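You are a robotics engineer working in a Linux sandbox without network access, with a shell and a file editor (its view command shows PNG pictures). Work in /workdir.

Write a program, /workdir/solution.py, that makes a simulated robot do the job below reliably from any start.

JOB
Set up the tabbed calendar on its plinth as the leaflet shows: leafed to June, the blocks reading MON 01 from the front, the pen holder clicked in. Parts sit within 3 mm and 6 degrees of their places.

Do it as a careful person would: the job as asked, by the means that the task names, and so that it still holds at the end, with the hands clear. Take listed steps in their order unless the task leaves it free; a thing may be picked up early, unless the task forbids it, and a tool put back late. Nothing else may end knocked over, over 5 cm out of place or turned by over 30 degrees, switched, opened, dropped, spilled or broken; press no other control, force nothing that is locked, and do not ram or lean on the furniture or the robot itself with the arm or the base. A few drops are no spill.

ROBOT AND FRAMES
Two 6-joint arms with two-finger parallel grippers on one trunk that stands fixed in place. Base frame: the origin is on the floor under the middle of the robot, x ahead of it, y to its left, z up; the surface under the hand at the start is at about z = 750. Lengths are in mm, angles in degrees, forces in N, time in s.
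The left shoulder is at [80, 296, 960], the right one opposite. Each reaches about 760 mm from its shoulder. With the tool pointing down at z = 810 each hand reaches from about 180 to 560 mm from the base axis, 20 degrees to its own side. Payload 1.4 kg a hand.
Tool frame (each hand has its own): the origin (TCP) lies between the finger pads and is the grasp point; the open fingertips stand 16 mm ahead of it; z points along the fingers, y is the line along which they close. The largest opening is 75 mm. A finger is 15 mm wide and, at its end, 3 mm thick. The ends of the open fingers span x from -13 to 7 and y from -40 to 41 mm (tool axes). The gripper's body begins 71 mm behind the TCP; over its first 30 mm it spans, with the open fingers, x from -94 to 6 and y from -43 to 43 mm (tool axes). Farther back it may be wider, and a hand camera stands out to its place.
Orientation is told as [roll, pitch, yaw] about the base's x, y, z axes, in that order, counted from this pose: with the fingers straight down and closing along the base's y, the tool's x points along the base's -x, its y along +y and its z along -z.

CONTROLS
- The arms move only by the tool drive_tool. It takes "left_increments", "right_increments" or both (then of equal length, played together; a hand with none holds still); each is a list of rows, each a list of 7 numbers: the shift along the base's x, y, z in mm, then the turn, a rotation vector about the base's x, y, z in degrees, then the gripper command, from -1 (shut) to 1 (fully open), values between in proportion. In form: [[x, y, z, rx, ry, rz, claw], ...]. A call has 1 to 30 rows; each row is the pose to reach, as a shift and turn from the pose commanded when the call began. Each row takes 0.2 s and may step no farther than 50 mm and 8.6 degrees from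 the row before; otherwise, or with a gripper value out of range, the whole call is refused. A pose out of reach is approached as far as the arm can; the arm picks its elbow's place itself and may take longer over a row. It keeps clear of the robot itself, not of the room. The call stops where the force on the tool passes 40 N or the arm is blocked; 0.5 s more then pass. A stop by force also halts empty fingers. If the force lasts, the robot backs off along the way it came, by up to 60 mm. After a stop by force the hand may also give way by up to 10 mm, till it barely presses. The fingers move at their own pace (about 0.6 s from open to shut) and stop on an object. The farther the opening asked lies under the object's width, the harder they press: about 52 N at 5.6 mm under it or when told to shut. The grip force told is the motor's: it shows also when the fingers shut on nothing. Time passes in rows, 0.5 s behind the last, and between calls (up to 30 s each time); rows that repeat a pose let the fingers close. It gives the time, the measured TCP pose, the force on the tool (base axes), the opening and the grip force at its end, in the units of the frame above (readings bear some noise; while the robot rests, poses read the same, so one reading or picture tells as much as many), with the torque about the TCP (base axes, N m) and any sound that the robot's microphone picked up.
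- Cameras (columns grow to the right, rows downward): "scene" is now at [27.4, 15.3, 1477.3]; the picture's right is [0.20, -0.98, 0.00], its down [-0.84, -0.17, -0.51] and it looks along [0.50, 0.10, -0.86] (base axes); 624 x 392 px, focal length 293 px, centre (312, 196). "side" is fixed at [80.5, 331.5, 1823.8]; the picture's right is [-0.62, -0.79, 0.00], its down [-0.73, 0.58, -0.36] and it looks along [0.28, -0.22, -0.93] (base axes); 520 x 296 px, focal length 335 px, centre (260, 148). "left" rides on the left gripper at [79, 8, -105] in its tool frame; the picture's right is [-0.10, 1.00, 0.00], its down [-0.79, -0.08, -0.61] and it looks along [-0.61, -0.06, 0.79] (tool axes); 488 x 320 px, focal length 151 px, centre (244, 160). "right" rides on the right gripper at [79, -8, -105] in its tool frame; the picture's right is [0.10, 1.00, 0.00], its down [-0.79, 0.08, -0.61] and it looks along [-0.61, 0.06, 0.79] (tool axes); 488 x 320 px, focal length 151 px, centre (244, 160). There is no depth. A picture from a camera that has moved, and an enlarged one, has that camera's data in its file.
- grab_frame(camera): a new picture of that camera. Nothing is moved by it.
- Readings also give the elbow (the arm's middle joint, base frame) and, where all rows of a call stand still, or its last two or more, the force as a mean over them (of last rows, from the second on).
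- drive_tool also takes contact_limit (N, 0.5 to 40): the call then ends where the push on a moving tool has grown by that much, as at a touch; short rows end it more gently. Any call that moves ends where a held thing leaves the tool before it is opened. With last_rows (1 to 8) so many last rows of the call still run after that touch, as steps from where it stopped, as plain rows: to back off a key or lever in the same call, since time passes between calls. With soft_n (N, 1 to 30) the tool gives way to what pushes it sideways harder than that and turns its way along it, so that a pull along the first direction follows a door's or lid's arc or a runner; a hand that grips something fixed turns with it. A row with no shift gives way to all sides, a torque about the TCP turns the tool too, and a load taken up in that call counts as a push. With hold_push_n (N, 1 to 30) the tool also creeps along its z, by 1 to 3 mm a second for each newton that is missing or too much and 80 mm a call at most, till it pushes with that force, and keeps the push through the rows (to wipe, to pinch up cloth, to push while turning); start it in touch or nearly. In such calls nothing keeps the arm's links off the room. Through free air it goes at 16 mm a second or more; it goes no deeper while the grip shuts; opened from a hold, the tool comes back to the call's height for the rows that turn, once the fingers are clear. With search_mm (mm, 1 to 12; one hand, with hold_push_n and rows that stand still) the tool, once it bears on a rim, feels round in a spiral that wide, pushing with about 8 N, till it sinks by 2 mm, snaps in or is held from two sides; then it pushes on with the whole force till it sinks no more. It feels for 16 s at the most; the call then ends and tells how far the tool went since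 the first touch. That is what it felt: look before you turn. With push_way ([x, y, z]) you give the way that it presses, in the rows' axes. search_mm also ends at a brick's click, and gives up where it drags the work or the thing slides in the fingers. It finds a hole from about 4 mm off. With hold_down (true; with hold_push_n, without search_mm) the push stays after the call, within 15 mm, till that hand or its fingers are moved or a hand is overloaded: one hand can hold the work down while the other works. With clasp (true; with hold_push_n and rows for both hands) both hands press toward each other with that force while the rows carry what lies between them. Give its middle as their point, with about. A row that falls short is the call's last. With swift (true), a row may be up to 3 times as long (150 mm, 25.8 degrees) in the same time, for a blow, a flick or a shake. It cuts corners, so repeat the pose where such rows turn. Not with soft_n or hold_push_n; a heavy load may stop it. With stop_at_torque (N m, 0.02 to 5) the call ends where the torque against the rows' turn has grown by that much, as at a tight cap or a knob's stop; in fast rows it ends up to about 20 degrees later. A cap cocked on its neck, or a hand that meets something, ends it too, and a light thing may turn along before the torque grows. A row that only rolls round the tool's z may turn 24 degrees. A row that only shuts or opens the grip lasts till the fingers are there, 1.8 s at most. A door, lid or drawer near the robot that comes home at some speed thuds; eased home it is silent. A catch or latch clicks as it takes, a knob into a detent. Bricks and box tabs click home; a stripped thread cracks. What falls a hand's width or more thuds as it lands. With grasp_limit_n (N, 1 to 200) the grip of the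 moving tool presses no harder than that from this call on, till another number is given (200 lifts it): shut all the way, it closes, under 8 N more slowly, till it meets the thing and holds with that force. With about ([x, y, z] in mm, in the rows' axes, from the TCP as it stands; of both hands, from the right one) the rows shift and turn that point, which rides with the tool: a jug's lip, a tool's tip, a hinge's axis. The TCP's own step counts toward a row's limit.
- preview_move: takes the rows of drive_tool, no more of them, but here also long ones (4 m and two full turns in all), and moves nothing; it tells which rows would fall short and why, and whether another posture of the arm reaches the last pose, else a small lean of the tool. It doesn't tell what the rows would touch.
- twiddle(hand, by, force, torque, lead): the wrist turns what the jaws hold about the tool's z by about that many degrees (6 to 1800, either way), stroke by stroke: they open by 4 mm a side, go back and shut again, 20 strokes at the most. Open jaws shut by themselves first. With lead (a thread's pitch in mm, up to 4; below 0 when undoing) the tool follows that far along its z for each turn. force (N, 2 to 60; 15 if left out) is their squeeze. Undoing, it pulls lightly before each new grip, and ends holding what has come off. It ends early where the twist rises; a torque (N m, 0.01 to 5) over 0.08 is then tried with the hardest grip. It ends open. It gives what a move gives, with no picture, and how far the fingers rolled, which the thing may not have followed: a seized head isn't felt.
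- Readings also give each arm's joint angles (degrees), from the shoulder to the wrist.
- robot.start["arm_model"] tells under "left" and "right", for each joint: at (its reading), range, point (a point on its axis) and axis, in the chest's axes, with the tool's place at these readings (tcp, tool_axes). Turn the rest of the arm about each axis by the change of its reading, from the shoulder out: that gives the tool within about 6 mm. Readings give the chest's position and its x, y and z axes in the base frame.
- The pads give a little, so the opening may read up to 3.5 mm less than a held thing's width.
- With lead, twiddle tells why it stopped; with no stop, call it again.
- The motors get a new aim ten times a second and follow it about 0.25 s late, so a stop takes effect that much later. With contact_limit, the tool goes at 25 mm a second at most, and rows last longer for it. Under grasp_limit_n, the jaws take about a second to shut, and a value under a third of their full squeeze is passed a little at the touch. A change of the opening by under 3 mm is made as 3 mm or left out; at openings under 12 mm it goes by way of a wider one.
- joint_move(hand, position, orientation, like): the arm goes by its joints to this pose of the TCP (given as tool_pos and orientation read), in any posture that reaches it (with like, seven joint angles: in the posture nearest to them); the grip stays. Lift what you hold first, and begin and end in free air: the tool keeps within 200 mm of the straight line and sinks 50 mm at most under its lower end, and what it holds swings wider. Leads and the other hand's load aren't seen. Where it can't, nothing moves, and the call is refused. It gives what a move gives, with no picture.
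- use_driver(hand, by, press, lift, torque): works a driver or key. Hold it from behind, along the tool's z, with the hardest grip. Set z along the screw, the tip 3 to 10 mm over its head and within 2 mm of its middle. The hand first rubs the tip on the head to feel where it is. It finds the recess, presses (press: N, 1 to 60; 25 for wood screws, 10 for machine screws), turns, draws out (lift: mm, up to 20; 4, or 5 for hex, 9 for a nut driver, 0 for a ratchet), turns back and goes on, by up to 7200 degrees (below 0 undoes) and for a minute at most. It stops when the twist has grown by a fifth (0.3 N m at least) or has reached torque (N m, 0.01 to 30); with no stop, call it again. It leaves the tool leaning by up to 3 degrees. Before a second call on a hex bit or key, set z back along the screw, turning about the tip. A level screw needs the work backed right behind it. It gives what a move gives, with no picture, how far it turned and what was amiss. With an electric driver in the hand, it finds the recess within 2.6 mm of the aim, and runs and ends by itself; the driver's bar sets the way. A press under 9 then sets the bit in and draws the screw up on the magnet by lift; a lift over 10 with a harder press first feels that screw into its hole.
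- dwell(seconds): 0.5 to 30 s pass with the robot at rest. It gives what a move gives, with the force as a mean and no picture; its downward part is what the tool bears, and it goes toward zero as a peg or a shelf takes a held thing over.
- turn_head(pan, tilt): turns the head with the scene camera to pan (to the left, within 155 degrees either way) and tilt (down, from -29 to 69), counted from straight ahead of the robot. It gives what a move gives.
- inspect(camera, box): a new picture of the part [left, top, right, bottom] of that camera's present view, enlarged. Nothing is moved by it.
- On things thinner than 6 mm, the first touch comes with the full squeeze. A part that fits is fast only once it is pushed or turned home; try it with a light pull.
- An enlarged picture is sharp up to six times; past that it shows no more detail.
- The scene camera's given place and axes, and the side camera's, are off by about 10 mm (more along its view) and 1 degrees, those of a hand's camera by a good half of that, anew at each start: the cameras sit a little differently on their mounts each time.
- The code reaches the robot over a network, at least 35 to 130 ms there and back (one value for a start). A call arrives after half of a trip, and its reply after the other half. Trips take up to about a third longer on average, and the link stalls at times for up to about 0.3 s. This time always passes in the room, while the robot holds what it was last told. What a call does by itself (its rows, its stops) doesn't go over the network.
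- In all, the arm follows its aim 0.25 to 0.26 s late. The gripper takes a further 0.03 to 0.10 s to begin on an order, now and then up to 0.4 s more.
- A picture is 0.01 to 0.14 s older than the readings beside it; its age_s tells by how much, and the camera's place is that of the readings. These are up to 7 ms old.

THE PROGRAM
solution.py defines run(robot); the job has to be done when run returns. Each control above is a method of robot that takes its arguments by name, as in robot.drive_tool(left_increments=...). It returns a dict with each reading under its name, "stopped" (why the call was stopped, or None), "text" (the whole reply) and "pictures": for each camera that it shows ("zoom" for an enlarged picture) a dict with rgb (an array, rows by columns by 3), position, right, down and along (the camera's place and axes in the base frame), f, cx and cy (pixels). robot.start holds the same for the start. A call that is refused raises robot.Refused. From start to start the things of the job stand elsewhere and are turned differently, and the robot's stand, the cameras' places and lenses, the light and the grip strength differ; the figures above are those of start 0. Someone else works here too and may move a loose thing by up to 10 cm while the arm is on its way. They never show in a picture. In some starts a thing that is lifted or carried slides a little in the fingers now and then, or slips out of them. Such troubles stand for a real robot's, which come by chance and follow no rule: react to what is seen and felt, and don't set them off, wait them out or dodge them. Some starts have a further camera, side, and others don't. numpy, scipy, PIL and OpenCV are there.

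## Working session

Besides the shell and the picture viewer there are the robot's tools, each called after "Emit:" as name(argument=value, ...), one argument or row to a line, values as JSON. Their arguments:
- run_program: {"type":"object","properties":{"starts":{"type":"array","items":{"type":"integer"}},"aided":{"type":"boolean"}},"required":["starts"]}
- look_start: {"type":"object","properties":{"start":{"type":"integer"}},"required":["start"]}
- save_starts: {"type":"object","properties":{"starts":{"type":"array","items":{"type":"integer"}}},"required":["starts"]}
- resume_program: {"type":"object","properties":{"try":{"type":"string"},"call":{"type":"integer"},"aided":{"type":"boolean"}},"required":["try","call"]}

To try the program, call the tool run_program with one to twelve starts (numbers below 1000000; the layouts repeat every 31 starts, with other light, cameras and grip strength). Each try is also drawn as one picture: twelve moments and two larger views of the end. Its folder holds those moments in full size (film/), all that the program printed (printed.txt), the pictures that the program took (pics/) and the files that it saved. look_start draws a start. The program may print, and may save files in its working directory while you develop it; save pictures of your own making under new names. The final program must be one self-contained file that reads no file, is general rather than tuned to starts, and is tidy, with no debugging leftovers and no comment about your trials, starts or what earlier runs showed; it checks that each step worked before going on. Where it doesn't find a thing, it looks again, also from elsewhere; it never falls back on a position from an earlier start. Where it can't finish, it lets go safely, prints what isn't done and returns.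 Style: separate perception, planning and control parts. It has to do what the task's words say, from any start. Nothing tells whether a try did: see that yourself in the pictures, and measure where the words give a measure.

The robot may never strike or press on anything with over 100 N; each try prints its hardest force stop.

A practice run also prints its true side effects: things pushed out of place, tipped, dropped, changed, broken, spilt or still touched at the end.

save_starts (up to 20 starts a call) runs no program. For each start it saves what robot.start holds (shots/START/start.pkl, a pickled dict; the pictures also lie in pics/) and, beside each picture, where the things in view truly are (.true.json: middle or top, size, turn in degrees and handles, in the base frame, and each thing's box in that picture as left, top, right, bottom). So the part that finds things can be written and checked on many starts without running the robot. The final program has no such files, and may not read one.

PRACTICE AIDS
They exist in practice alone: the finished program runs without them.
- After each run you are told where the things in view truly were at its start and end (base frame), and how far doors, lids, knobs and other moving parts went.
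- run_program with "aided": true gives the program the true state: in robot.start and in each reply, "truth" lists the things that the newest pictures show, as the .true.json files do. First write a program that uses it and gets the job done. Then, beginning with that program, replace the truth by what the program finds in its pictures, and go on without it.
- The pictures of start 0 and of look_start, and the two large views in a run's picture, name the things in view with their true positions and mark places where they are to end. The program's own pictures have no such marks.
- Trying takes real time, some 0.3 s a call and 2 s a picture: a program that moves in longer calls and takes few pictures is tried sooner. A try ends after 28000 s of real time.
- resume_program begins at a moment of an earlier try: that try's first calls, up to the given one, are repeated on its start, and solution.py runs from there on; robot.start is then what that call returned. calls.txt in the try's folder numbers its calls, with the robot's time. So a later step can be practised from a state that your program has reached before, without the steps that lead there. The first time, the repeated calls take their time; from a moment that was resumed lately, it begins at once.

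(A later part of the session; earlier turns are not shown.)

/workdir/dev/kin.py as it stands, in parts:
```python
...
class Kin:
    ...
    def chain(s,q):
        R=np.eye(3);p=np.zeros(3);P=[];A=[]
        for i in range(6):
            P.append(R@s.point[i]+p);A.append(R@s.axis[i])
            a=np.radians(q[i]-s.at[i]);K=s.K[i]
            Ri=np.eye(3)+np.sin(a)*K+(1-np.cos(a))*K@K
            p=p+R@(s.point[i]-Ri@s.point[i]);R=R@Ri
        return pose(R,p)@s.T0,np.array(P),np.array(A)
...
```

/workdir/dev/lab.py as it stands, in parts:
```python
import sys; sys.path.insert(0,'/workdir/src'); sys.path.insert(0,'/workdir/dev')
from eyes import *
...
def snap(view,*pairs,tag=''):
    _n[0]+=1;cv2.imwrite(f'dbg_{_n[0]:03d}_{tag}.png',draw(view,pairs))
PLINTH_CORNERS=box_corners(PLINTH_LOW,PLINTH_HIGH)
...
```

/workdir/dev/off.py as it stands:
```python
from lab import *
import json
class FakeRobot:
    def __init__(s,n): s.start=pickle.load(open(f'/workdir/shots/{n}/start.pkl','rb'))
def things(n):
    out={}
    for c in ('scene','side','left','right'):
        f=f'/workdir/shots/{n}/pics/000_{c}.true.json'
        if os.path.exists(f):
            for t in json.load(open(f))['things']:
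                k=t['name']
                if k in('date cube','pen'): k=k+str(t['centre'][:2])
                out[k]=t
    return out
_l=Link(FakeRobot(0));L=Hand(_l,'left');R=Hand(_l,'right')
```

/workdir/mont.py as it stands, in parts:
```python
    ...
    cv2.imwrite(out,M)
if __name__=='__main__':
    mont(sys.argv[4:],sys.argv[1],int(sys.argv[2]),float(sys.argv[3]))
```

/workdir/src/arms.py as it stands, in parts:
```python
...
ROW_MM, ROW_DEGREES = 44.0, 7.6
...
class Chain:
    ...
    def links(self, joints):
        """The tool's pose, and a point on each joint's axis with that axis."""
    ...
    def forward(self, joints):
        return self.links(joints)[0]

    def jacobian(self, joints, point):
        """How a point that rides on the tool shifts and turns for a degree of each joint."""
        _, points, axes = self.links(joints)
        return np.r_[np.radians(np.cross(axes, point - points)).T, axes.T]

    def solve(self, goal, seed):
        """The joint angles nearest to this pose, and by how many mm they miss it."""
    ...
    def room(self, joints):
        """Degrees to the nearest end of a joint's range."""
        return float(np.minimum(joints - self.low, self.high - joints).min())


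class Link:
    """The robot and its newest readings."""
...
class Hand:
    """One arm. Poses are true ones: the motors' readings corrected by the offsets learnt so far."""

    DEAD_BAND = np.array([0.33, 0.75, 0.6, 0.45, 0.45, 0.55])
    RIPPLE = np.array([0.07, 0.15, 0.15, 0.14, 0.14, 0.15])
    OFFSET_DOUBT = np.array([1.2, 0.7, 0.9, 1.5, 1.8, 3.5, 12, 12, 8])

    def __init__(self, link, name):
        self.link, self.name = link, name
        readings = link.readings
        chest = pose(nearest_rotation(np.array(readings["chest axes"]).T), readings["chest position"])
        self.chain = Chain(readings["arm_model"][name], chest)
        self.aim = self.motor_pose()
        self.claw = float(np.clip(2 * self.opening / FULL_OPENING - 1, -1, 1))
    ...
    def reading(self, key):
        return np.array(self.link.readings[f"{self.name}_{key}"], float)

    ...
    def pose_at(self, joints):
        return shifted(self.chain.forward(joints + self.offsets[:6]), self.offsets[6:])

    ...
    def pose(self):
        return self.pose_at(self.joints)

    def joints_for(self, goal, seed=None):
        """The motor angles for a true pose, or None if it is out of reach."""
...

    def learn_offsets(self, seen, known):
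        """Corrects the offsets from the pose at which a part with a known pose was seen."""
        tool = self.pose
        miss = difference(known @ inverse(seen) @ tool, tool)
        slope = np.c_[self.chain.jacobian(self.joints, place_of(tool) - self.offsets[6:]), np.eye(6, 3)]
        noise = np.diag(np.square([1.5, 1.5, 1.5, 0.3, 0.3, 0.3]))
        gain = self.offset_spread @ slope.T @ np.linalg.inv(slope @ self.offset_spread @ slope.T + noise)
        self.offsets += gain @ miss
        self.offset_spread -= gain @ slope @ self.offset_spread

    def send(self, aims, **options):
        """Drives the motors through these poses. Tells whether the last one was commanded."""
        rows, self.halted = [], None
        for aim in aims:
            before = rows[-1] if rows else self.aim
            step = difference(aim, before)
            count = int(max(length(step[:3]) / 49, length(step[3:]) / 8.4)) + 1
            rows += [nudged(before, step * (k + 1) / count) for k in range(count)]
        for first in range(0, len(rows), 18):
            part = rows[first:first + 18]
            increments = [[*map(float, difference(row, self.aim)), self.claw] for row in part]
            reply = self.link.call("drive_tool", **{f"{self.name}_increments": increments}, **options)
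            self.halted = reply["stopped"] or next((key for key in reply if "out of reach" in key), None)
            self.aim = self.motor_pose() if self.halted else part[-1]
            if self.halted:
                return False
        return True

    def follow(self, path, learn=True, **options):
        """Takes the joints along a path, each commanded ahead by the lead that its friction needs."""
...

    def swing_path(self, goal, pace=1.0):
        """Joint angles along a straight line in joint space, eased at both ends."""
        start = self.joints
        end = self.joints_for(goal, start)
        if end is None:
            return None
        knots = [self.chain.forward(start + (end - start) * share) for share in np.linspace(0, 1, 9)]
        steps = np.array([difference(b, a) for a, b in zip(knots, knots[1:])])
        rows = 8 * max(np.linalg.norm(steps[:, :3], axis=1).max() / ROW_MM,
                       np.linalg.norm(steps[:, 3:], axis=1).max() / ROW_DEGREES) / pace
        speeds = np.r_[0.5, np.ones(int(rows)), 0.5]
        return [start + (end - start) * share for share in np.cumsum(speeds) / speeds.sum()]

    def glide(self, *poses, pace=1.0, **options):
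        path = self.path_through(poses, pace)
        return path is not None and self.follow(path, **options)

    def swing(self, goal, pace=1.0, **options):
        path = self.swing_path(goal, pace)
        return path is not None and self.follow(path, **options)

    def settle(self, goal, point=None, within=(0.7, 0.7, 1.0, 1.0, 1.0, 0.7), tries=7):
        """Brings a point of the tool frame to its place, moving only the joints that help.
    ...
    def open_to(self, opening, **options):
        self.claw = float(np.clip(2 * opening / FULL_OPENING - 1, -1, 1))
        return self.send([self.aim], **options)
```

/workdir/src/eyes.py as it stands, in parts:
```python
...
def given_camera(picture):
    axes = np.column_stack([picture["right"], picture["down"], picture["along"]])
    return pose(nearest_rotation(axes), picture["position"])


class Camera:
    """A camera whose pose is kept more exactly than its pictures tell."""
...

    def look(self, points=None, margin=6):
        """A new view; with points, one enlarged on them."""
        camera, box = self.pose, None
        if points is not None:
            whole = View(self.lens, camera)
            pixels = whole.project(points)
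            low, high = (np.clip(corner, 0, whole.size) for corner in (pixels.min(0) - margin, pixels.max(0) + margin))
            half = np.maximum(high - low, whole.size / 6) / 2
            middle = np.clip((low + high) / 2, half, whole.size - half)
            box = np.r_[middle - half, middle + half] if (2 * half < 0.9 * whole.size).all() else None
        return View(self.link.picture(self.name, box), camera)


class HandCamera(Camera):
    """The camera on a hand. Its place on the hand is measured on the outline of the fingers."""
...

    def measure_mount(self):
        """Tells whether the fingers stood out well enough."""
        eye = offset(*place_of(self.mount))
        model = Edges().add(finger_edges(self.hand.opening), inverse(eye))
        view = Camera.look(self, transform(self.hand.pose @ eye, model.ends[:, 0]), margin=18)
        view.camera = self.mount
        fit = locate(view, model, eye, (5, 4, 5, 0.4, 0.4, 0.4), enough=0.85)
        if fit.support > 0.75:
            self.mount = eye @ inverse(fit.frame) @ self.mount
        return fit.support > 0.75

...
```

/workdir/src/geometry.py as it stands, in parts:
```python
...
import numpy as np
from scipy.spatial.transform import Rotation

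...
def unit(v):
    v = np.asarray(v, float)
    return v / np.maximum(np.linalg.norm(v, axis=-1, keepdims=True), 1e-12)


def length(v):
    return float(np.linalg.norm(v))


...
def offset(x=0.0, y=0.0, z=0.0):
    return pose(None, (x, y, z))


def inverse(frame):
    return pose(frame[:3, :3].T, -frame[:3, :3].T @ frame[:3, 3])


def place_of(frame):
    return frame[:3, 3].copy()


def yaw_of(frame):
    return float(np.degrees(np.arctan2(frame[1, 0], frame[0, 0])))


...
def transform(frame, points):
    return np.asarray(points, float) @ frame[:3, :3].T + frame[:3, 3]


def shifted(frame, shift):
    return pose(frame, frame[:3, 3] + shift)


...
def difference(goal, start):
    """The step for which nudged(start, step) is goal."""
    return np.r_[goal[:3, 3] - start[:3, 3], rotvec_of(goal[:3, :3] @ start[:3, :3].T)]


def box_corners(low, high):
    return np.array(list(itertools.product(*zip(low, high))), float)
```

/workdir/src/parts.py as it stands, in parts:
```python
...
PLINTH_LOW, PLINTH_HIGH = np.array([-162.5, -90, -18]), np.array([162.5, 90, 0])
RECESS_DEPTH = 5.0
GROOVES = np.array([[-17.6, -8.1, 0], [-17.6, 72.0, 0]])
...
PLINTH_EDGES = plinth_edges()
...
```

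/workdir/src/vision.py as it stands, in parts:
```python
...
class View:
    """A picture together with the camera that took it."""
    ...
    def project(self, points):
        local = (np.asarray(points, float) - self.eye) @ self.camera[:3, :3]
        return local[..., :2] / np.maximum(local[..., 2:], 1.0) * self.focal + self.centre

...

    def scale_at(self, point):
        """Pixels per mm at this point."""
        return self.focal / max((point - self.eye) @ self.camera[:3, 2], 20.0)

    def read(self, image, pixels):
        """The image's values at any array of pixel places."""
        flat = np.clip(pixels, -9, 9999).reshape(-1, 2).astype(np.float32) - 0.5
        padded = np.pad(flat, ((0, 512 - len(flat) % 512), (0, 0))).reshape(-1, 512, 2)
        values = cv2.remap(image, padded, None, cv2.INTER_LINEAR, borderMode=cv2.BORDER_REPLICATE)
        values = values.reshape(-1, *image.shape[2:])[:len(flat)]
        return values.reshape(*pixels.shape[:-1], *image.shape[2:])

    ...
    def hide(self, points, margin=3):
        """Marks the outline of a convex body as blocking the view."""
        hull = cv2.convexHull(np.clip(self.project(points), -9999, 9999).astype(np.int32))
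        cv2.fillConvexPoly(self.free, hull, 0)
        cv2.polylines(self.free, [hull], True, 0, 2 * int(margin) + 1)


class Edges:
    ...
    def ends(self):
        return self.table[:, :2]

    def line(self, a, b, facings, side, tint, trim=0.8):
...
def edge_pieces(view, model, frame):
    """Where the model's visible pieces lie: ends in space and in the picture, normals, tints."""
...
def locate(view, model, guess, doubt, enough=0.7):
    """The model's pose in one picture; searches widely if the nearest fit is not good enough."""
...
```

```bash
cd /workdir && cat > /tmp/t.py <<'E'
from off import *
for h in (L,R):
    j=h.joints_for(pose(TOOL_DOWN,[300,300 if h is L else -300,1000]))
    T,p,a=h.chain.links(j);print(j);print(p);print(a.round(2))
print(FakeRobot(0).start.keys())
for n in range(20):
    t=things(n);P=t['calendar plinth'];c=np.array(P['centre'])
    print(n,c[:2],P['yaw'],[ (k[:9],(np.array(v['centre'])-c)[:2].astype(int).tolist()) for k,v in t.items() if any(s in k for s in('cube','weekday','holder'))])
s=set()
for n in range(20):
    for k,v in things(n).items():
        if 'leaf' not in k and 'size' in v: s.add((v['name'],))
print(s)
E
./py /tmp/t.py
```

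```text
[ 0.   2.6 97.3 80.  90.   0. ]
[[  60.2  300.2  919. ]
 [  80.1  300.1  959.9]
 [  92.3  300.1 1223.6]
 [ 344.   300.  1240.3]
 [ 383.5  300.  1166.3]
 [ 344.   300.  1131. ]]
[[ 0.  0. -1.]
 [ 0.  1.  0.]
 [ 0.  1. -0.]
 [ 0.  1. -0.]
 [ 1. -0. -0.]
 [-0.  0.  1.]]
[-0.   2.7 97.3 80.  90.  -0. ]
[[  60.  -299.8  919. ]
 [  80.1 -299.8  959.9]
 [  92.4 -299.8 1223.6]
 [ 344.  -300.  1240.3]
 [ 383.5 -299.9 1166.3]
 [ 344.  -299.9 1131. ]]
[[ 0.  0.  1.]
 [ 0.  1.  0.]
 [ 0.  1. -0.]
 [ 0.  1. -0.]
 [-1.  0.  0.]
 [ 0. -0. -1.]]
dict_keys(['stopped', 'text', 'clock', 'left_tool_pos', 'left_orientation', 'left_force', 'left_ft_torque', 'left_gripper_width', 'left_grip_force', 'left_joint angles', 'left_elbow', 'right_tool_pos', 'right_orientation', 'right_force', 'right_ft_torque', 'right_gripper_width', 'right_grip_force', 'right_joint angles', 'right_elbow', 'chest position', 'chest axes', 'head pan, tilt', 'pictures', 'arm_model'])
0 [469. 116.] -90.0 [('date cube', [-49, -349]), ('weekday b', [-82, -257]), ('date cube', [-146, -122]), ('pen holde', [72, -235])]
1 [446.  68.] -94.0 [('date cube', [-48, -225]), ('weekday b', [-89, -291]), ('date cube', [26, -399]), ('pen holde', [81, -254])]
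2 [470. -62.] 98.0 [('date cube', [-152, 30]), ('weekday b', [-105, -302]), ('date cube', [-181, -219]), ('pen holde', [65, -263])]
3 [510.  42.] -90.0 [('date cube', [144, -308]), ('weekday b', [-114, -255]), ('date cube', [-43, -359]), ('pen holde', [70, -235])]
4 [464. -58.] -89.0 [('date cube', [-113, -378]), ('weekday b', [-61, -281]), ('date cube', [-171, -158]), ('pen holde', [75, -234])]
5 [462.  94.] -90.0 [('date cube', [147, -322]), ('weekday b', [-99, -272]), ('date cube', [-72, -358]), ('pen holde', [71, -235])]
6 [505.  39.] -90.0 [('date cube', [-50, -373]), ('weekday b', [-98, -272]), ('date cube', [-166, -336]), ('pen holde', [72, -234])]
7 [459.  45.] -90.0 [('date cube', [-184, -45]), ('weekday b', [-105, -257]), ('date cube', [-164, -127]), ('pen holde', [71, -235])]
8 [455. -82.] -90.0 [('date cube', [-12, -368]), ('weekday b', [-99, -272]), ('date cube', [-159, -202]), ('pen holde', [71, -235])]
9 [459.  31.] -90.0 [('date cube', [-141, -64]), ('weekday b', [-110, -258]), ('date cube', [-33, -400]), ('pen holde', [74, -234])]
10 [466.  62.] -90.0 [('date cube', [-163, -323]), ('weekday b', [-88, -279]), ('date cube', [-65, -401]), ('pen holde', [72, -234])]
11 [466.  62.] -90.0 [('date cube', [-183, -181]), ('weekday b', [-75, -275]), ('date cube', [-119, -340]), ('pen holde', [72, -234])]
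12 [409.  61.] 80.0 [('date cube', [133, -376]), ('weekday b', [-103, -331]), ('date cube', [-157, -360]), ('pen holde', [67, -295])]
13 [416. -88.] -90.0 [('date cube', [2, -331]), ('weekday b', [-66, -280]), ('date cube', [63, -390]), ('pen holde', [72, -234])]
14 [512. 116.] -90.0 [('date cube', [-160, 39]), ('weekday b', [-100, -272]), ('date cube', [-150, -291]), ('pen holde', [70, -235])]
15 [443. -32.] -108.0 [('date cube', [-95, -361]), ('weekday b', [-80, -277]), ('date cube', [4, -243]), ('pen holde', [90, -238])]
16 [427. 100.] -89.0 [('date cube', [-128, 11]), ('weekday b', [-90, -324]), ('date cube', [-18, -306]), ('pen holde', [61, -272])]
17 [459. -53.] -91.0 [('date cube', [-2, -200]), ('weekday b', [-85, -287]), ('date cube', [-172, -152]), ('pen holde', [69, -236])]
18 [466. -38.] -90.0 [('date cube', [-160, 46]), ('weekday b', [-98, -272]), ('date cube', [-27, -350]), ('pen holde', [72, -234])]
19 [516. -88.] -90.0 [('date cube', [-192, -61]), ('weekday b', [-70, -281]), ('date cube', [-32, -410]), ('pen holde', [72, -234])]
{('pen holder',), ('calendar plinth',), ('weekday block',), ('tabbed calendar',), ('pen',), ('highlighter',), ('date cube',), ('drilled block',), ('desk pad',), ('desk pen',)}
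```

```bash
cd /workdir && cat > src/room.py <<'E'
from eyes import *
# ======================================================================
# Planning: what stands in the way, and routes round it
# ======================================================================
FINGER_SECTIONS = ((15, -10, 3), (6, -18, 4), (-3, -25, 6), (-14, -32, 8), (-25, -39, 12),
                   (-36, -47, 17), (-48, -62, 22))


def surface_balls(low, high, spacing):
    """Points on the faces of a box, as balls without a radius."""
    low, high = np.array(low, float), np.array(high, float)
    axes = [np.linspace(a, b, int(np.ceil((b - a) / spacing)) + 1) for a, b in zip(low, high)]
    points = np.array(list(itertools.product(*axes)))
    points = points[((points == low) | (points == high)).any(1)]
    return np.c_[points, np.zeros(len(points))]


def rod_balls(a, b, radius, count):
    return np.c_[np.linspace(a, b, count), np.full(count, radius)]


def moved_balls(frame, balls):
    return np.c_[transform(frame, balls[:, :3]), balls[:, 3]]


FINGER_BALLS = np.concatenate([surface_balls([low, 0, z], [5, thick, z], 14) for z, low, thick in FINGER_SECTIONS])
PALM_BALLS = np.r_[surface_balls([-94, -43, -101], [6, 43, -60], 15),
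                   rod_balls([-44, 0, -110], [-44, 0, -190], 31, 5)]


class Room:
    """Named groups of boxes that an arm has to keep clear of."""

    def __init__(self):
        self.groups = {}

    def put(self, name, frame, *boxes):
        self.groups[name] = [(frame @ offset(*np.add(low, high) / 2), np.subtract(high, low) / 2)
                             for low, high in boxes]

    def remove(self, *names):
        for name in names:
            self.groups.pop(name, None)

    def gaps(self, balls, ignore=()):
        """For each group, how near these balls (x, y, z, radius) come to it."""
        gaps = {}
        for name, boxes in self.groups.items():
            for frame, half in boxes if name not in ignore else ():
                beyond = np.abs((balls[:, :3] - frame[:3, 3]) @ frame[:3, :3]) - half
                apart = np.sqrt(np.square(np.maximum(beyond, 0)).sum(1)) + np.minimum(beyond.max(1), 0)
                gaps[name] = min(gaps.get(name, np.inf), (apart - balls[:, 3]).min())
        return gaps


class Pilot:
    """Plans one arm's moves so that it, and what it holds, keep clear of the room and the other arm."""

    def __init__(self, hand, camera, room):
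        self.hand, self.camera, self.room = hand, camera, room
        self.other = None
        self.load = np.zeros((0, 4))

    def tool_balls(self, opening):
        eye = place_of(self.camera.mount)
        finger = FINGER_BALLS + [0, opening / 2, 0, 0]
        return np.r_[finger, finger * [1, -1, 1, 1], PALM_BALLS, [[*eye, 19]],
                     rod_balls([-15, 0, -125], eye, 9, 8), self.load]

    def arm_balls(self, joints):
        """The tool's pose, and balls that cover the arm down to its wrist."""
        tool, points, axes = self.hand.chain.links(joints + self.hand.offsets[:6])
        elbow, wrist, heel = points[2], points[3], transform(tool, [-44, 0, -166])
        outward = unit(points[4] - heel)
        balls = np.r_[rod_balls(points[1], elbow, 45, 5), rod_balls(elbow, wrist, 44, 7),
                      rod_balls(wrist, wrist + 70 * outward, 36, 3), rod_balls(heel, heel + 72 * outward, 34, 4)]
        shift = self.hand.offsets[6:]
        return shifted(tool, shift), balls + [*shift, 0]

    def gaps(self, joints, opening=None, ignore=()):
        tool, arm = self.arm_balls(joints)
        fingers = self.tool_balls(self.hand.opening if opening is None else opening)
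        balls = np.r_[moved_balls(tool, fingers), arm[5:]]
        gaps = self.room.gaps(balls, ignore)
        if "other arm" not in ignore:
            gaps["other arm"] = self.other.gap_to(balls[::3])
        return gaps

    def gap_to(self, balls):
        tool, arm = self.arm_balls(self.hand.joints)
        own = np.r_[arm, moved_balls(tool, self.tool_balls(self.hand.opening)[::5])]
        return (cdist(own[:, :3], balls[:, :3]) - own[:, 3:] - balls[:, 3]).min() - 10

    def clearance(self, joints, opening=None, ignore=()):
        return min(self.gaps(joints, opening, ignore).values())

    def merit(self, poses, opening=None, ignore=(), spare=12.0, gap=15.0):
        """How well the arm can take these poses: 1 with all the joint range and room asked for, under 0 if not."""
        joints, worst = None, 1.0
        for goal in poses:
            joints = self.hand.joints_for(goal, joints)
            if joints is None:
                return -9.0
            worst = min(worst, (self.hand.chain.room(joints) - 3) / spare,
                        (self.clearance(joints, opening, ignore) - 2) / gap)
        return worst

    def stretch_is_clear(self, start, end, needs, ignore):
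        """Whether a straight joint move keeps a gap that grows from what is needed at its ends."""
        count = int(np.abs(end - start).max() / 3) + 2
        for share in sorted(np.linspace(0, 1, count + 1)[1:-1], key=lambda each: abs(each - 0.5)):
            need = min(needs[0] + 2 * share * count, needs[1] + 2 * (1 - share) * count, 22)
            if self.clearance(start + (end - start) * share, ignore=ignore) < need:
                return False
        return True

    def route(self, goal, ignore=()):
        """Joint angles to pass through on a free way to this pose, or None."""
        start = self.hand.joints
        end = self.hand.joints_for(goal, start)
        if end is None:
            return None
        first, last = (min(self.clearance(joints, ignore=ignore), 22) - 4 for joints in (start, end))
        if self.stretch_is_clear(start, end, (first, last), ignore):
            return [end]
        for stops in self.detours(start, end):
            knots, needs = [start, *stops, end], [first] + [22] * len(stops) + [last]
            if all(self.hand.chain.room(stop) > 3 and self.clearance(stop, ignore=ignore) > 22 for stop in stops) \
                    and all(self.stretch_is_clear(*knots[k:k + 2], needs[k:k + 2], ignore) for k in range(len(stops) + 1)):
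                return knots[1:]
        return None

    def detours(self, start, end):
        """Lists of stops between two postures, the shorter ways first."""
        chance = np.random.default_rng(0)
        for size in np.linspace(0.2, 1.0, 9):
            for count in (1, 2) * 12:
                stops = []
                for share in [chance.uniform(0.1, 0.9)] if count == 1 else [0.1, 0.9]:
                    joints = start + (end - start) * share
                    tool = self.hand.pose_at(joints)
                    away = size * (chance.normal([-50, 0, 140], 60) - 60 * tool[:3, 2])
                    stops.append(self.hand.chain.solve(shifted(tool, away), joints)[0])
                yield stops

    def go(self, goal, pace=1.0, ignore=()):
        """Takes the hand to this pose through free air. Tells whether it got there."""
        stops = self.route(goal, ignore)
        return stops is not None and self.hand.follow(self.hand.path_over(stops, pace))
E
python3 - <<'E'
import re
s=open('/workdir/src/arms.py').read()
a=s.index('    def swing_path');b=s.index('    def glide')
s=s[:a]+'''    def path_over(self, stops, pace=1.0):
        """Joint angles along straight lines in joint space, eased at the ends of each."""
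        path = [self.joints]
        for end in stops:
            start = path[-1]
            knots = [self.chain.forward(joints) for joints in np.linspace(start, end, 9)]
            steps = np.array([difference(b, a) for a, b in zip(knots, knots[1:])])
            rows = 8 * max(np.linalg.norm(steps[:, :3], axis=1).max() / ROW_MM,
                           np.linalg.norm(steps[:, 3:], axis=1).max() / ROW_DEGREES) / pace
            speeds = np.r_[0.5, np.ones(int(rows)), 0.5]
            path += [start + (end - start) * share for share in np.cumsum(speeds) / speeds.sum()]
        return path[1:]

'''+s[b:]
s=s.replace('''        path = self.swing_path(goal, pace)
        return path is not None and self.follow(path, **options)''','''        end = self.joints_for(goal, self.joints)
        return end is not None and self.follow(self.path_over([end], pace), **options)''')
open('/workdir/src/arms.py','w').write(s)
s=open('/workdir/src/geometry.py').read()
s=s.replace("from scipy.spatial.transform import Rotation","from scipy.spatial.distance import cdist\nfrom scipy.spatial.transform import Rotation")
open('/workdir/src/geometry.py','w').write(s)
E
cat > /tmp/t.py <<'E'
from off import *
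import glob
# where is the leaflet, desk edge etc: back-project in several starts
ims=[]
for n in (2,3,12,13,14,19):
    st=FakeRobot(n).start;p=st['pictures']['scene'];v=View(p,given_camera(p));t=things(n);c=np.array(t['calendar plinth']['centre'])
    xs=np.arange(450,-320,-1.6);ys=np.arange(720,-680,-1.6)
    G=np.stack([*np.meshgrid(xs+c[0],ys+c[1],indexing='ij'),np.full((len(xs),len(ys)),755.)],-1)
    im=v.read(v.rgb,v.project(G)).astype(np.uint8)[:,:,::-1].copy()
    for x in range(-300,451,100): cv2.line(im,(0,int((450-x)/1.6)),(12,int((450-x)/1.6)),(0,255,255));cv2.putText(im,str(x),(14,int((450-x)/1.6)+4),0,.4,(0,255,255))
    for y in range(-600,701,100): cv2.putText(im,str(y),(int((720-y)/1.6)-12,len(xs)-5),0,.4,(0,255,255))
    cv2.putText(im,str(n),(60,30),0,1,(0,0,255),2);ims.append(im)
cv2.imwrite('/tmp/a.png',np.vstack([np.hstack(ims[k:k+2]) for k in (0,2,4)]))
E
./py /tmp/t.py
```

```text
(no output)
```

View /tmp/a.png

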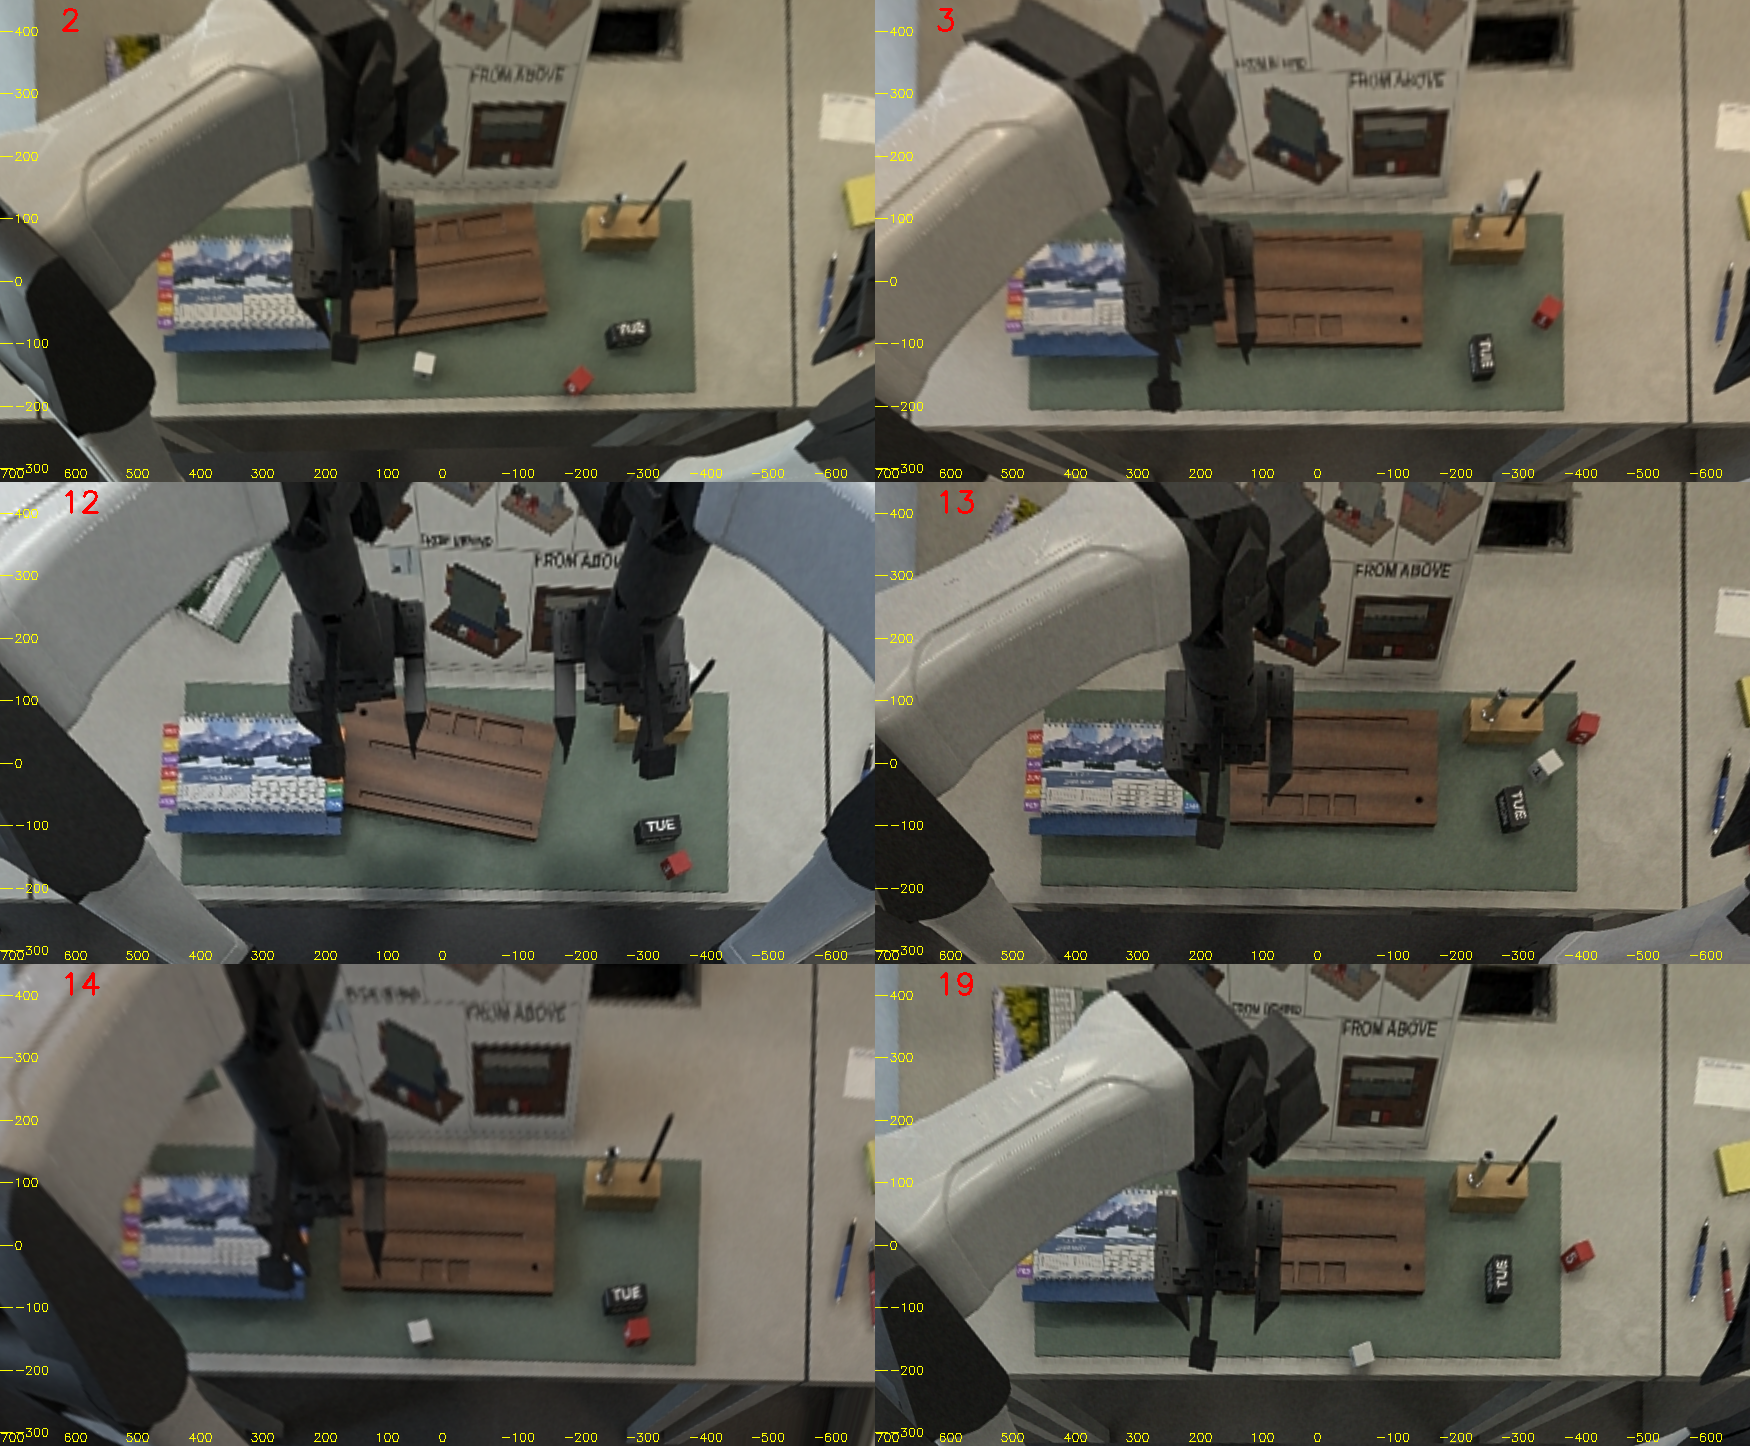

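```bash
cd /workdir && python3 - <<'E'
s=open('/workdir/src/arms.py').read()
s=s.replace("OFFSET_DOUBT = np.array([1.2, 0.7, 0.9, 1.5, 1.8, 3.5, 12, 12, 8])","OFFSET_DOUBT = np.array([1.2, 0.7, 0.8, 3.5, 2.5, 3.5, 18, 14, 8])")
a=s.index('    def learn_offsets');b=s.index('    def send')
s=s[:a]+'''    def offset_slope(self, point):
        return np.c_[self.chain.jacobian(self.joints, point - self.offsets[6:]), np.eye(6, 3)]

    def doubt_at(self, point):
        """How far off a thing at this point may seem to the hand: three shifts and three turns."""
        slope = self.offset_slope(point)
        return np.sqrt(np.diag(slope @ self.offset_spread @ slope.T) + np.repeat([9.0, 0.6], 3))

    def learn_offsets(self, seen, known):
        """Corrects the offsets from the pose at which a part with a known pose was seen."""
        tool = self.pose
        miss = difference(known @ inverse(seen) @ tool, tool)
        slope = self.offset_slope(place_of(tool))
        noise = np.diag(np.square([1.5, 1.5, 1.5, 0.3, 0.3, 0.3]))
        gain = self.offset_spread @ slope.T @ np.linalg.inv(slope @ self.offset_spread @ slope.T + noise)
        self.offsets += gain @ miss
        self.offset_spread -= gain @ slope @ self.offset_spread

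'''+s[b:]
open('/workdir/src/arms.py','w').write(s)
s=open('/workdir/src/eyes.py').read()
s=s.replace('''    def measure_mount(self):''','''    def aimed(self, rotation, target, distance, above=24.0):
        """The pose of a hand turned like this that shows a target so many degrees above its fingers."""
        sight = rotation @ self.mount[:3, :3] @ rx(above) @ Z
        return pose(rotation, target - distance * sight - rotation @ place_of(self.mount))

    def measure_mount(self):''')
open('/workdir/src/eyes.py','w').write(s)
E
cat > /tmp/t.py <<'E'
from off import *
from room import *
def mkroom(n):
    t=things(n);r=Room();pad=np.array(t['desk pad']['centre']);F=offset(pad[0],pad[1],0)
    r.put('desk',F,([-900,-1500,0],[900,1500,755]),([165,-1500,0],[900,1500,820]),([-170,-1500,0],[900,-500,800]),([-70,650,0],[900,900,1080]))
    r.put('leaflet',F@offset(175,0,750)@pose(ry(25)),([0,-330,0],[200,170,340]))
    r.put('trunk',np.eye(4),([-200,-170,0],[110,170,1600]))
    for k,v in t.items():
        if v['name'] in('calendar plinth','tabbed calendar','date cube','weekday block','pen holder','desk pen','drilled block'):
            s=np.array(v['size'])/2;r.put(k,pose(rz(v['yaw']),v['centre']),(-s,s))
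    return r,t
rb=FakeRobot(0);lk=Link(rb)
def arms(n):
    r,t=mkroom(n);A=[]
    for nm in('left','right'):
        h=Hand(lk,nm);A.append(Pilot(h,HandCamera(h),r))
    A[0].other,A[1].other=A[1],A[0];return A,t
if __name__=='__main__':
  for name,(yaw,pit,roll,dist) in dict(a=(20,15,0,260),b=(30,55,0,300),c=(75,45,-50,290),d=(25,15,80,260),e=(25,15,-70,260),f=(0,-10,0,270),g=(70,55,60,300),h=(-15,35,0,280)).items():
    for k,sg in((0,-1),(1,1)):
        ms=[]
        for n in range(20):
            A,t=arms(n);a=A[k];p=np.array(t['calendar plinth']['centre'])
            T=a.camera.aimed(rz(sg*yaw)@ry(-pit)@rz(sg*roll)@TOOL_DOWN,p,dist);ms.append(a.merit([T],75,('other arm',),spare=20,gap=50))
        print(name,k,np.round(ms,1).min(),np.round(np.median(ms),1),T[:3,3]-p,a.hand.joints_for(T))
E
./py /tmp/t.py; cp /tmp/t.py dev/offroom.py
```

```text
Traceback (most recent call last):
  File "/tmp/t.py", line 23, in <module>
    A,t=arms(n);a=A[k];p=np.array(t['calendar plinth']['centre'])
        ~~~~^^^
  File "/tmp/t.py", line 14, in arms
    r,t=mkroom(n);A=[]
        ~~~~~~^^^
  File "/tmp/t.py", line 4, in mkroom
    t=things(n);r=Room();pad=np.array(t['desk pad']['centre']);F=offset(pad[0],pad[1],0)
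                                      ~^^^^^^^^^^^^
KeyError: 'desk pad'
```

```bash
cd /workdir && python3 - <<'E'
s=open('/tmp/t.py').read()
s=s.replace("pad=np.array(t['desk pad']['centre'])","pad=np.array(t['desk pad']['centre']) if 'desk pad' in t else np.array(t['calendar plinth']['centre'])+[-28,37,0]")
open('/tmp/t.py','w').write(s)
E
time ./py /tmp/t.py; cp /tmp/t.py dev/offroom.py
```

```text
a 0 -9.0 0.9 [-20.9   5.  148.2] None
a 1 -9.0 0.7 [-21.2  -6.1 145.8] [25.4 45.8 55.8 63.4 91.4  5.2]
b 0 -0.6 0.4 [-129.8   73.1  114.3] [ 48.5  15.9 127.2 -16.7 105.   10.8]
b 1 -0.6 0.1 [-128.3  -73.4  112.1] [ 19.7  -4.  150.9 -21.6  81.6  -5.9]
c 0 1.0 1.0 [-24.3 117.7 131.6] [20.9 39.8 79.1 30.7 55.1  5.7]
c 1 1.0 1.0 [ -24.5 -117.1  129. ] [ -1.1  36.9  82.5  47.   46.7 -20.7]
d 0 -9.0 0.5 [-41.9  -0.2 143.8] None
d 1 -9.0 0.5 [-40.2  -0.5 141.9] [ 32.8  33.7  79.1  52.3  92.  -72.5]
e 0 -9.0 1.0 [-20.8  27.1 145.8] None
e 1 -9.0 1.0 [-21.8 -26.7 143.4] [17.7 36.6 73.7 54.9 88.1 62.9]
f 0 -9.0 -9.0 [ 42.6  -2.3 153.4] None
f 1 -9.0 -9.0 [ 41.    1.3 151.4] None
g 0 -9.0 0.1 [-59.5 140.2 109.8] [ 24.5  19.9 125.8 -10.7  54.2 -90.3]
g 1 -9.0 0.8 [ -57.4 -138.9  108.8] None
h 0 -9.0 0.3 [-82.3 -24.2 145.2] None
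h 1 -9.0 0.2 [-82.4  23.2 142.7] [ 38.4  24.8  93.5  39.1 117.4  47.8]
real	0m1.545s
user	0m1.699s
sys	0m0.038s
```

```bash
cd /workdir && python3 - <<'E'
s=open('/workdir/src/arms.py').read()
a=s.index('    def offset_slope');b=s.index('    def send')
s=s[:a]+'''    def offset_slope(self, joints, point):
        return np.c_[self.chain.jacobian(joints, point - self.offsets[6:]), np.eye(6, 3)]

    def spread_at(self, joints, point):
        """The covariance of the pose of a point that rides on the tool."""
        slope = self.offset_slope(joints, point)
        return slope @ self.offset_spread @ slope.T + np.diag(np.square(self.POSE_NOISE))

    def doubt_at(self, point):
        """How far off a thing at this point may seem to the hand: three shifts and three turns."""
        return np.sqrt(np.diag(self.spread_at(self.joints, point))) + np.repeat([2.5, 0.7], 3)

    def learn_offsets(self, seen, known):
        """Corrects the offsets from the pose at which a part with a known pose was seen."""
        joints, tool = self.joints, self.pose
        slope = self.offset_slope(joints, place_of(tool))
        gain = self.offset_spread @ slope.T @ np.linalg.inv(self.spread_at(joints, place_of(tool)))
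        self.offsets += gain @ difference(known @ inverse(seen) @ tool, tool)
        self.offset_spread -= gain @ slope @ self.offset_spread

'''+s[b:]
s=s.replace("    OFFSET_DOUBT =","    POSE_NOISE = np.array([1.5, 1.5, 1.5, 0.3, 0.3, 0.3])\n    OFFSET_DOUBT =")
open('/workdir/src/arms.py','w').write(s)
s=open('/workdir/src/parts.py').read()
s=s.replace("RECESS_DEPTH = 5.0","PLINTH_CORNERS = box_corners(PLINTH_LOW, PLINTH_HIGH)\nRECESS_DEPTH = 5.0")
open('/workdir/src/parts.py','w').write(s)
E
cat > src/cell.py <<'E'
from room import *
# ======================================================================
# Control: the robot at its desk
# ======================================================================


class Trouble(Exception):
    """A step did not work."""


def need(condition, what):
    if not condition:
        raise Trouble(what)


class Arm(Pilot):
    """A hand with its camera and its planner."""

    def __init__(self, link, name, room):
        hand = Hand(link, name)
        super().__init__(hand, HandCamera(hand), room)
        self.name, self.side = name, 1 if name == "left" else -1
        self.rest = pose(TOOL_DOWN, [250, self.side * 490, 1010])

    def park(self):
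        return length(difference(self.rest, self.hand.pose)) < 25 or self.go(self.rest)

    def sight(self, model, guess, slack=0.0, hidden=(), enough=0.7):
        """Looks for a part near its guessed pose; slack (mm) is how far it may have moved."""
        corners = transform(guess, model.ends[:, 0])
        doubt = self.hand.doubt_at(place_of(guess)) + slack * np.array([1, 1, 0.3, 0.1, 0.1, 0.4])
        view = self.camera.look(corners, 4 + 2 * doubt[:3].max() * self.camera.scale_at(corners.mean(0)))
        for points in hidden:
            view.hide(points)
        fit = locate(view, model, guess, doubt, enough)
        TRACE(self.name, view, model, guess, fit)
        return fit

    def telling_pose(self, target, chance):
        """Of some free poses that show the target, the one that tells most about the joints' offsets."""
        options = []
        for _ in range(60):
            yaw, pitch, roll = chance.uniform([-15, 10, -85], [85, 55, 85]) * [-self.side, -1, 1]
            goal = self.camera.aimed(rz(yaw) @ ry(pitch) @ rz(roll) @ TOOL_DOWN, target, chance.uniform(260, 320))
            if self.merit([goal], spare=14, gap=55) >= 1:
                spread = self.hand.spread_at(self.hand.joints_for(goal), place_of(goal))
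                travel = np.abs(self.hand.joints_for(goal) - self.hand.joints).max()
                options.append((np.linalg.slogdet(spread)[1] - travel / 250, goal))
        return max(options, key=lambda option: option[0])[1] if options else None

    def calibrate(self, plinth, hidden=()):
        """Learns the camera's mount and the joints' offsets by looking at the plinth from several sides."""
        chance = np.random.default_rng(1)
        measured, looks = self.camera.measure_mount(), 0
        for _ in range(10):
            goal = self.telling_pose(place_of(plinth), chance)
            if goal is not None and self.go(goal):
                measured = measured or self.camera.measure_mount()
                fit = self.sight(PLINTH_EDGES, plinth, hidden=hidden)
                if measured and fit.support > 0.62 and fit.count > 70:
                    self.hand.learn_offsets(fit.frame, plinth)
                    looks += 1
            if looks == 5:
                break
        need(looks >= 3, f"the {self.name} hand could not see the plinth")
E
python3 - <<'E'
s=open('/workdir/src/eyes.py').read()
s=s.replace('''    def look(self, points=None, margin=6):
        """A new view''','''    def scale_at(self, point):
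        return View(self.lens, self.pose).scale_at(point)

    def look(self, points=None, margin=6):
        """A new view''',1)
open('/workdir/src/eyes.py','w').write(s)
E
cat > dev/lab2.py <<'E'
import sys; sys.path.insert(0,'/workdir/src'); sys.path.insert(0,'/workdir/dev')
import builtins,pickle,os,time
from cell import *
np.set_printoptions(precision=1,suppress=True,linewidth=200)
def truth(link,name,k=0):
    t=[t for t in link.readings.get('truth',[]) if t['name']==name]
    return t[k] if len(t)>k else None
def tr(link,*names):
    for t in link.readings.get('truth',[]):
        if any(n in t['name'] for n in names): print('   T',t['name'],t['centre'],t.get('yaw',''),t.get('tilt',''),t.get('now',''))
def draw(view,pairs,scale=1.5):
    im=cv2.resize(view.rgb.astype(np.uint8)[:,:,::-1],None,fx=scale,fy=scale,interpolation=cv2.INTER_CUBIC)
    for model,T in pairs:
        _,px,_,_=edge_pieces(view,model,T)
        for a,b in px: cv2.line(im,tuple(((a*scale-.5)*16).astype(int)),tuple(((b*scale-.5)*16).astype(int)),(0,255,0),1,cv2.LINE_AA,4)
    return im
_n=[0]
def snap(view,*pairs,tag=''):
    _n[0]+=1;cv2.imwrite(f'dbg_{_n[0]:03d}_{tag}.png',draw(view,pairs))
def keep(view,**more):
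    pickle.dump(dict(rgb=view.rgb.astype(np.uint8),f=view.focal,cx=view.centre[0],cy=view.centre[1],camera=view.camera,free=view.free,**more),open(f'view_{_n[0]:03d}.pkl','wb'))
def load_view(path):
    d=pickle.load(open(path,'rb'));v=View(d,d['camera']);v.free=d['free'];return v,d
def TRACE(name,view,model,guess,fit):
    snap(view,(model,fit.frame),tag=name);keep(view,guess=guess,frame=fit.frame)
    print(f' [{_n[0]}]',name,round(fit.support,2),fit.count,difference(fit.frame,guess))
builtins.TRACE=TRACE
def furnish(r,pad):
    F=offset(pad[0],pad[1],0)
    r.put('desk',F,([-900,-1500,0],[900,1500,755]),([165,-1500,0],[900,1500,790]),([-170,-1500,0],[900,-500,800]),([-70,650,0],[900,900,1080]))
    r.put('leaflet',F@offset(175,0,750)@pose(ry(25)),([0,-330,0],[200,170,340]))
    r.put('trunk',np.eye(4),([-200,-170,0],[110,170,1600]))
class Rig:
    def __init__(s,robot):
        s.link=Link(robot);s.room=Room();s.scene=Camera(s.link,'scene')
        s.L=Arm(s.link,'left',s.room);s.R=Arm(s.link,'right',s.room);s.L.other,s.R.other=s.R,s.L
    def survey(s):
        for a in(s.L,s.R): a.hand.swing(a.rest)
        s.scene.look();s.T={}
        for t in s.link.readings['truth']:
            k=t['name'];k+='2' if k in s.T else ''
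            if 'size' in t and 'pen'!=t['name']:
                s.T[k]=pose(rz(t['yaw']),t['centre']);h=np.array(t['size'])/2
                if k!='desk pad': s.room.put(k,s.T[k],(-h,h))
        s.P=s.T['calendar plinth']@offset(z=9)
        s.pad=place_of(s.T['desk pad']) if 'desk pad' in s.T else place_of(s.P)+[-28,37,0];furnish(s.room,s.pad)
        s.room.put('drilled',s.T['pen holder'],([-26,-25,-60],[84,25,-18]))
    def calibrate(s):
        hid=[transform(s.T['tabbed calendar'],box_corners([-133,-90,-6],[133,90,6]))]
        for a in(s.L,s.R): a.calibrate(s.P,hid);print(a.name,a.hand.offsets,s.link.readings['clock']);a.park()
    def save(s,name):
        r=s.link.robot;s.link.robot=None;s.link.readings.pop('pictures',None);pickle.dump(s,open(name+'.pkl','wb'));s.link.robot=r
        print('saved',name,'clock',s.link.readings['clock'],'call',r._n-1)
    @staticmethod
    def load(robot,path):
        s=pickle.load(open(path,'rb'));s.link.robot=robot;s.link.readings.update(robot.start);return s
E
cat > solution.py <<'E'
import sys; sys.path.insert(0,'/workdir/dev')
from lab2 import *
def run(robot):
    g=Rig(robot);g.survey();g.calibrate();g.save('calibrated')
    P=g.P;best=None
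    rib=lambda F,k:F@pose(rz(k)@TOOL_DOWN,[0,32,-4+16])
    P2=pose(rz(-90),place_of(P)+[-5,0,0]);opts=[]
    for a in(g.L,g.R):
        for k in(0,180):
            for way in (1,-1):
                ang=(yaw_of(P2)-yaw_of(P))%360-(way<0)*360
                Fs=[pose(rz(yaw_of(P)+ang*s),place_of(P)+[-15,0,55]) for s in np.linspace(0,1,13)]
                opts.append((a.merit([rib(P,k)]+[rib(F,k) for F in Fs]+[rib(P2,k)],75,('calendar plinth',)),a,k,Fs))
    print([round(o[0],2) for o in opts])
    m,a,k,Fs=max(opts,key=lambda o:o[0]);h=a.hand
    print(a.go(shifted(rib(P,k),[0,0,70])))
    f=a.sight(PLINTH_EDGES,P);G=rib(f.frame,k)
    h.glide(shifted(G,[0,0,12]));h.settle(shifted(G,[0,0,10]));h.glide(G,pace=.3);h.settle(G,tries=2);a.camera.look()
    h.open_to(0);print(h.opening,difference(h.pose,G));a.camera.look()
    h.glide(shifted(G,[0,0,30]),rib(Fs[0],k),pace=.4);print(h.opening,h.reading('force'),difference(h.pose,rib(Fs[0],k)));g.scene.look();tr(g.link,'plinth')
    h.settle(rib(Fs[0],k),within=(3,3,3,2,2,2))
    h.glide(*[rib(F,k) for F in Fs[1:]],pace=.7);g.scene.look();tr(g.link,'plinth');print(h.opening)
    h.glide(shifted(rib(P2,k),[0,0,10]),pace=.4);h.settle(shifted(rib(P2,k),[0,0,8]),within=(2,2,2,1,1,1));h.glide(shifted(rib(P2,k),[0,0,-3]),pace=.2,learn=False)
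    h.open_to(75);h.glide(shifted(h.pose,[0,0,70]));a.park();g.scene.look();tr(g.link,'plinth')
E
```

```text
(no output)
```

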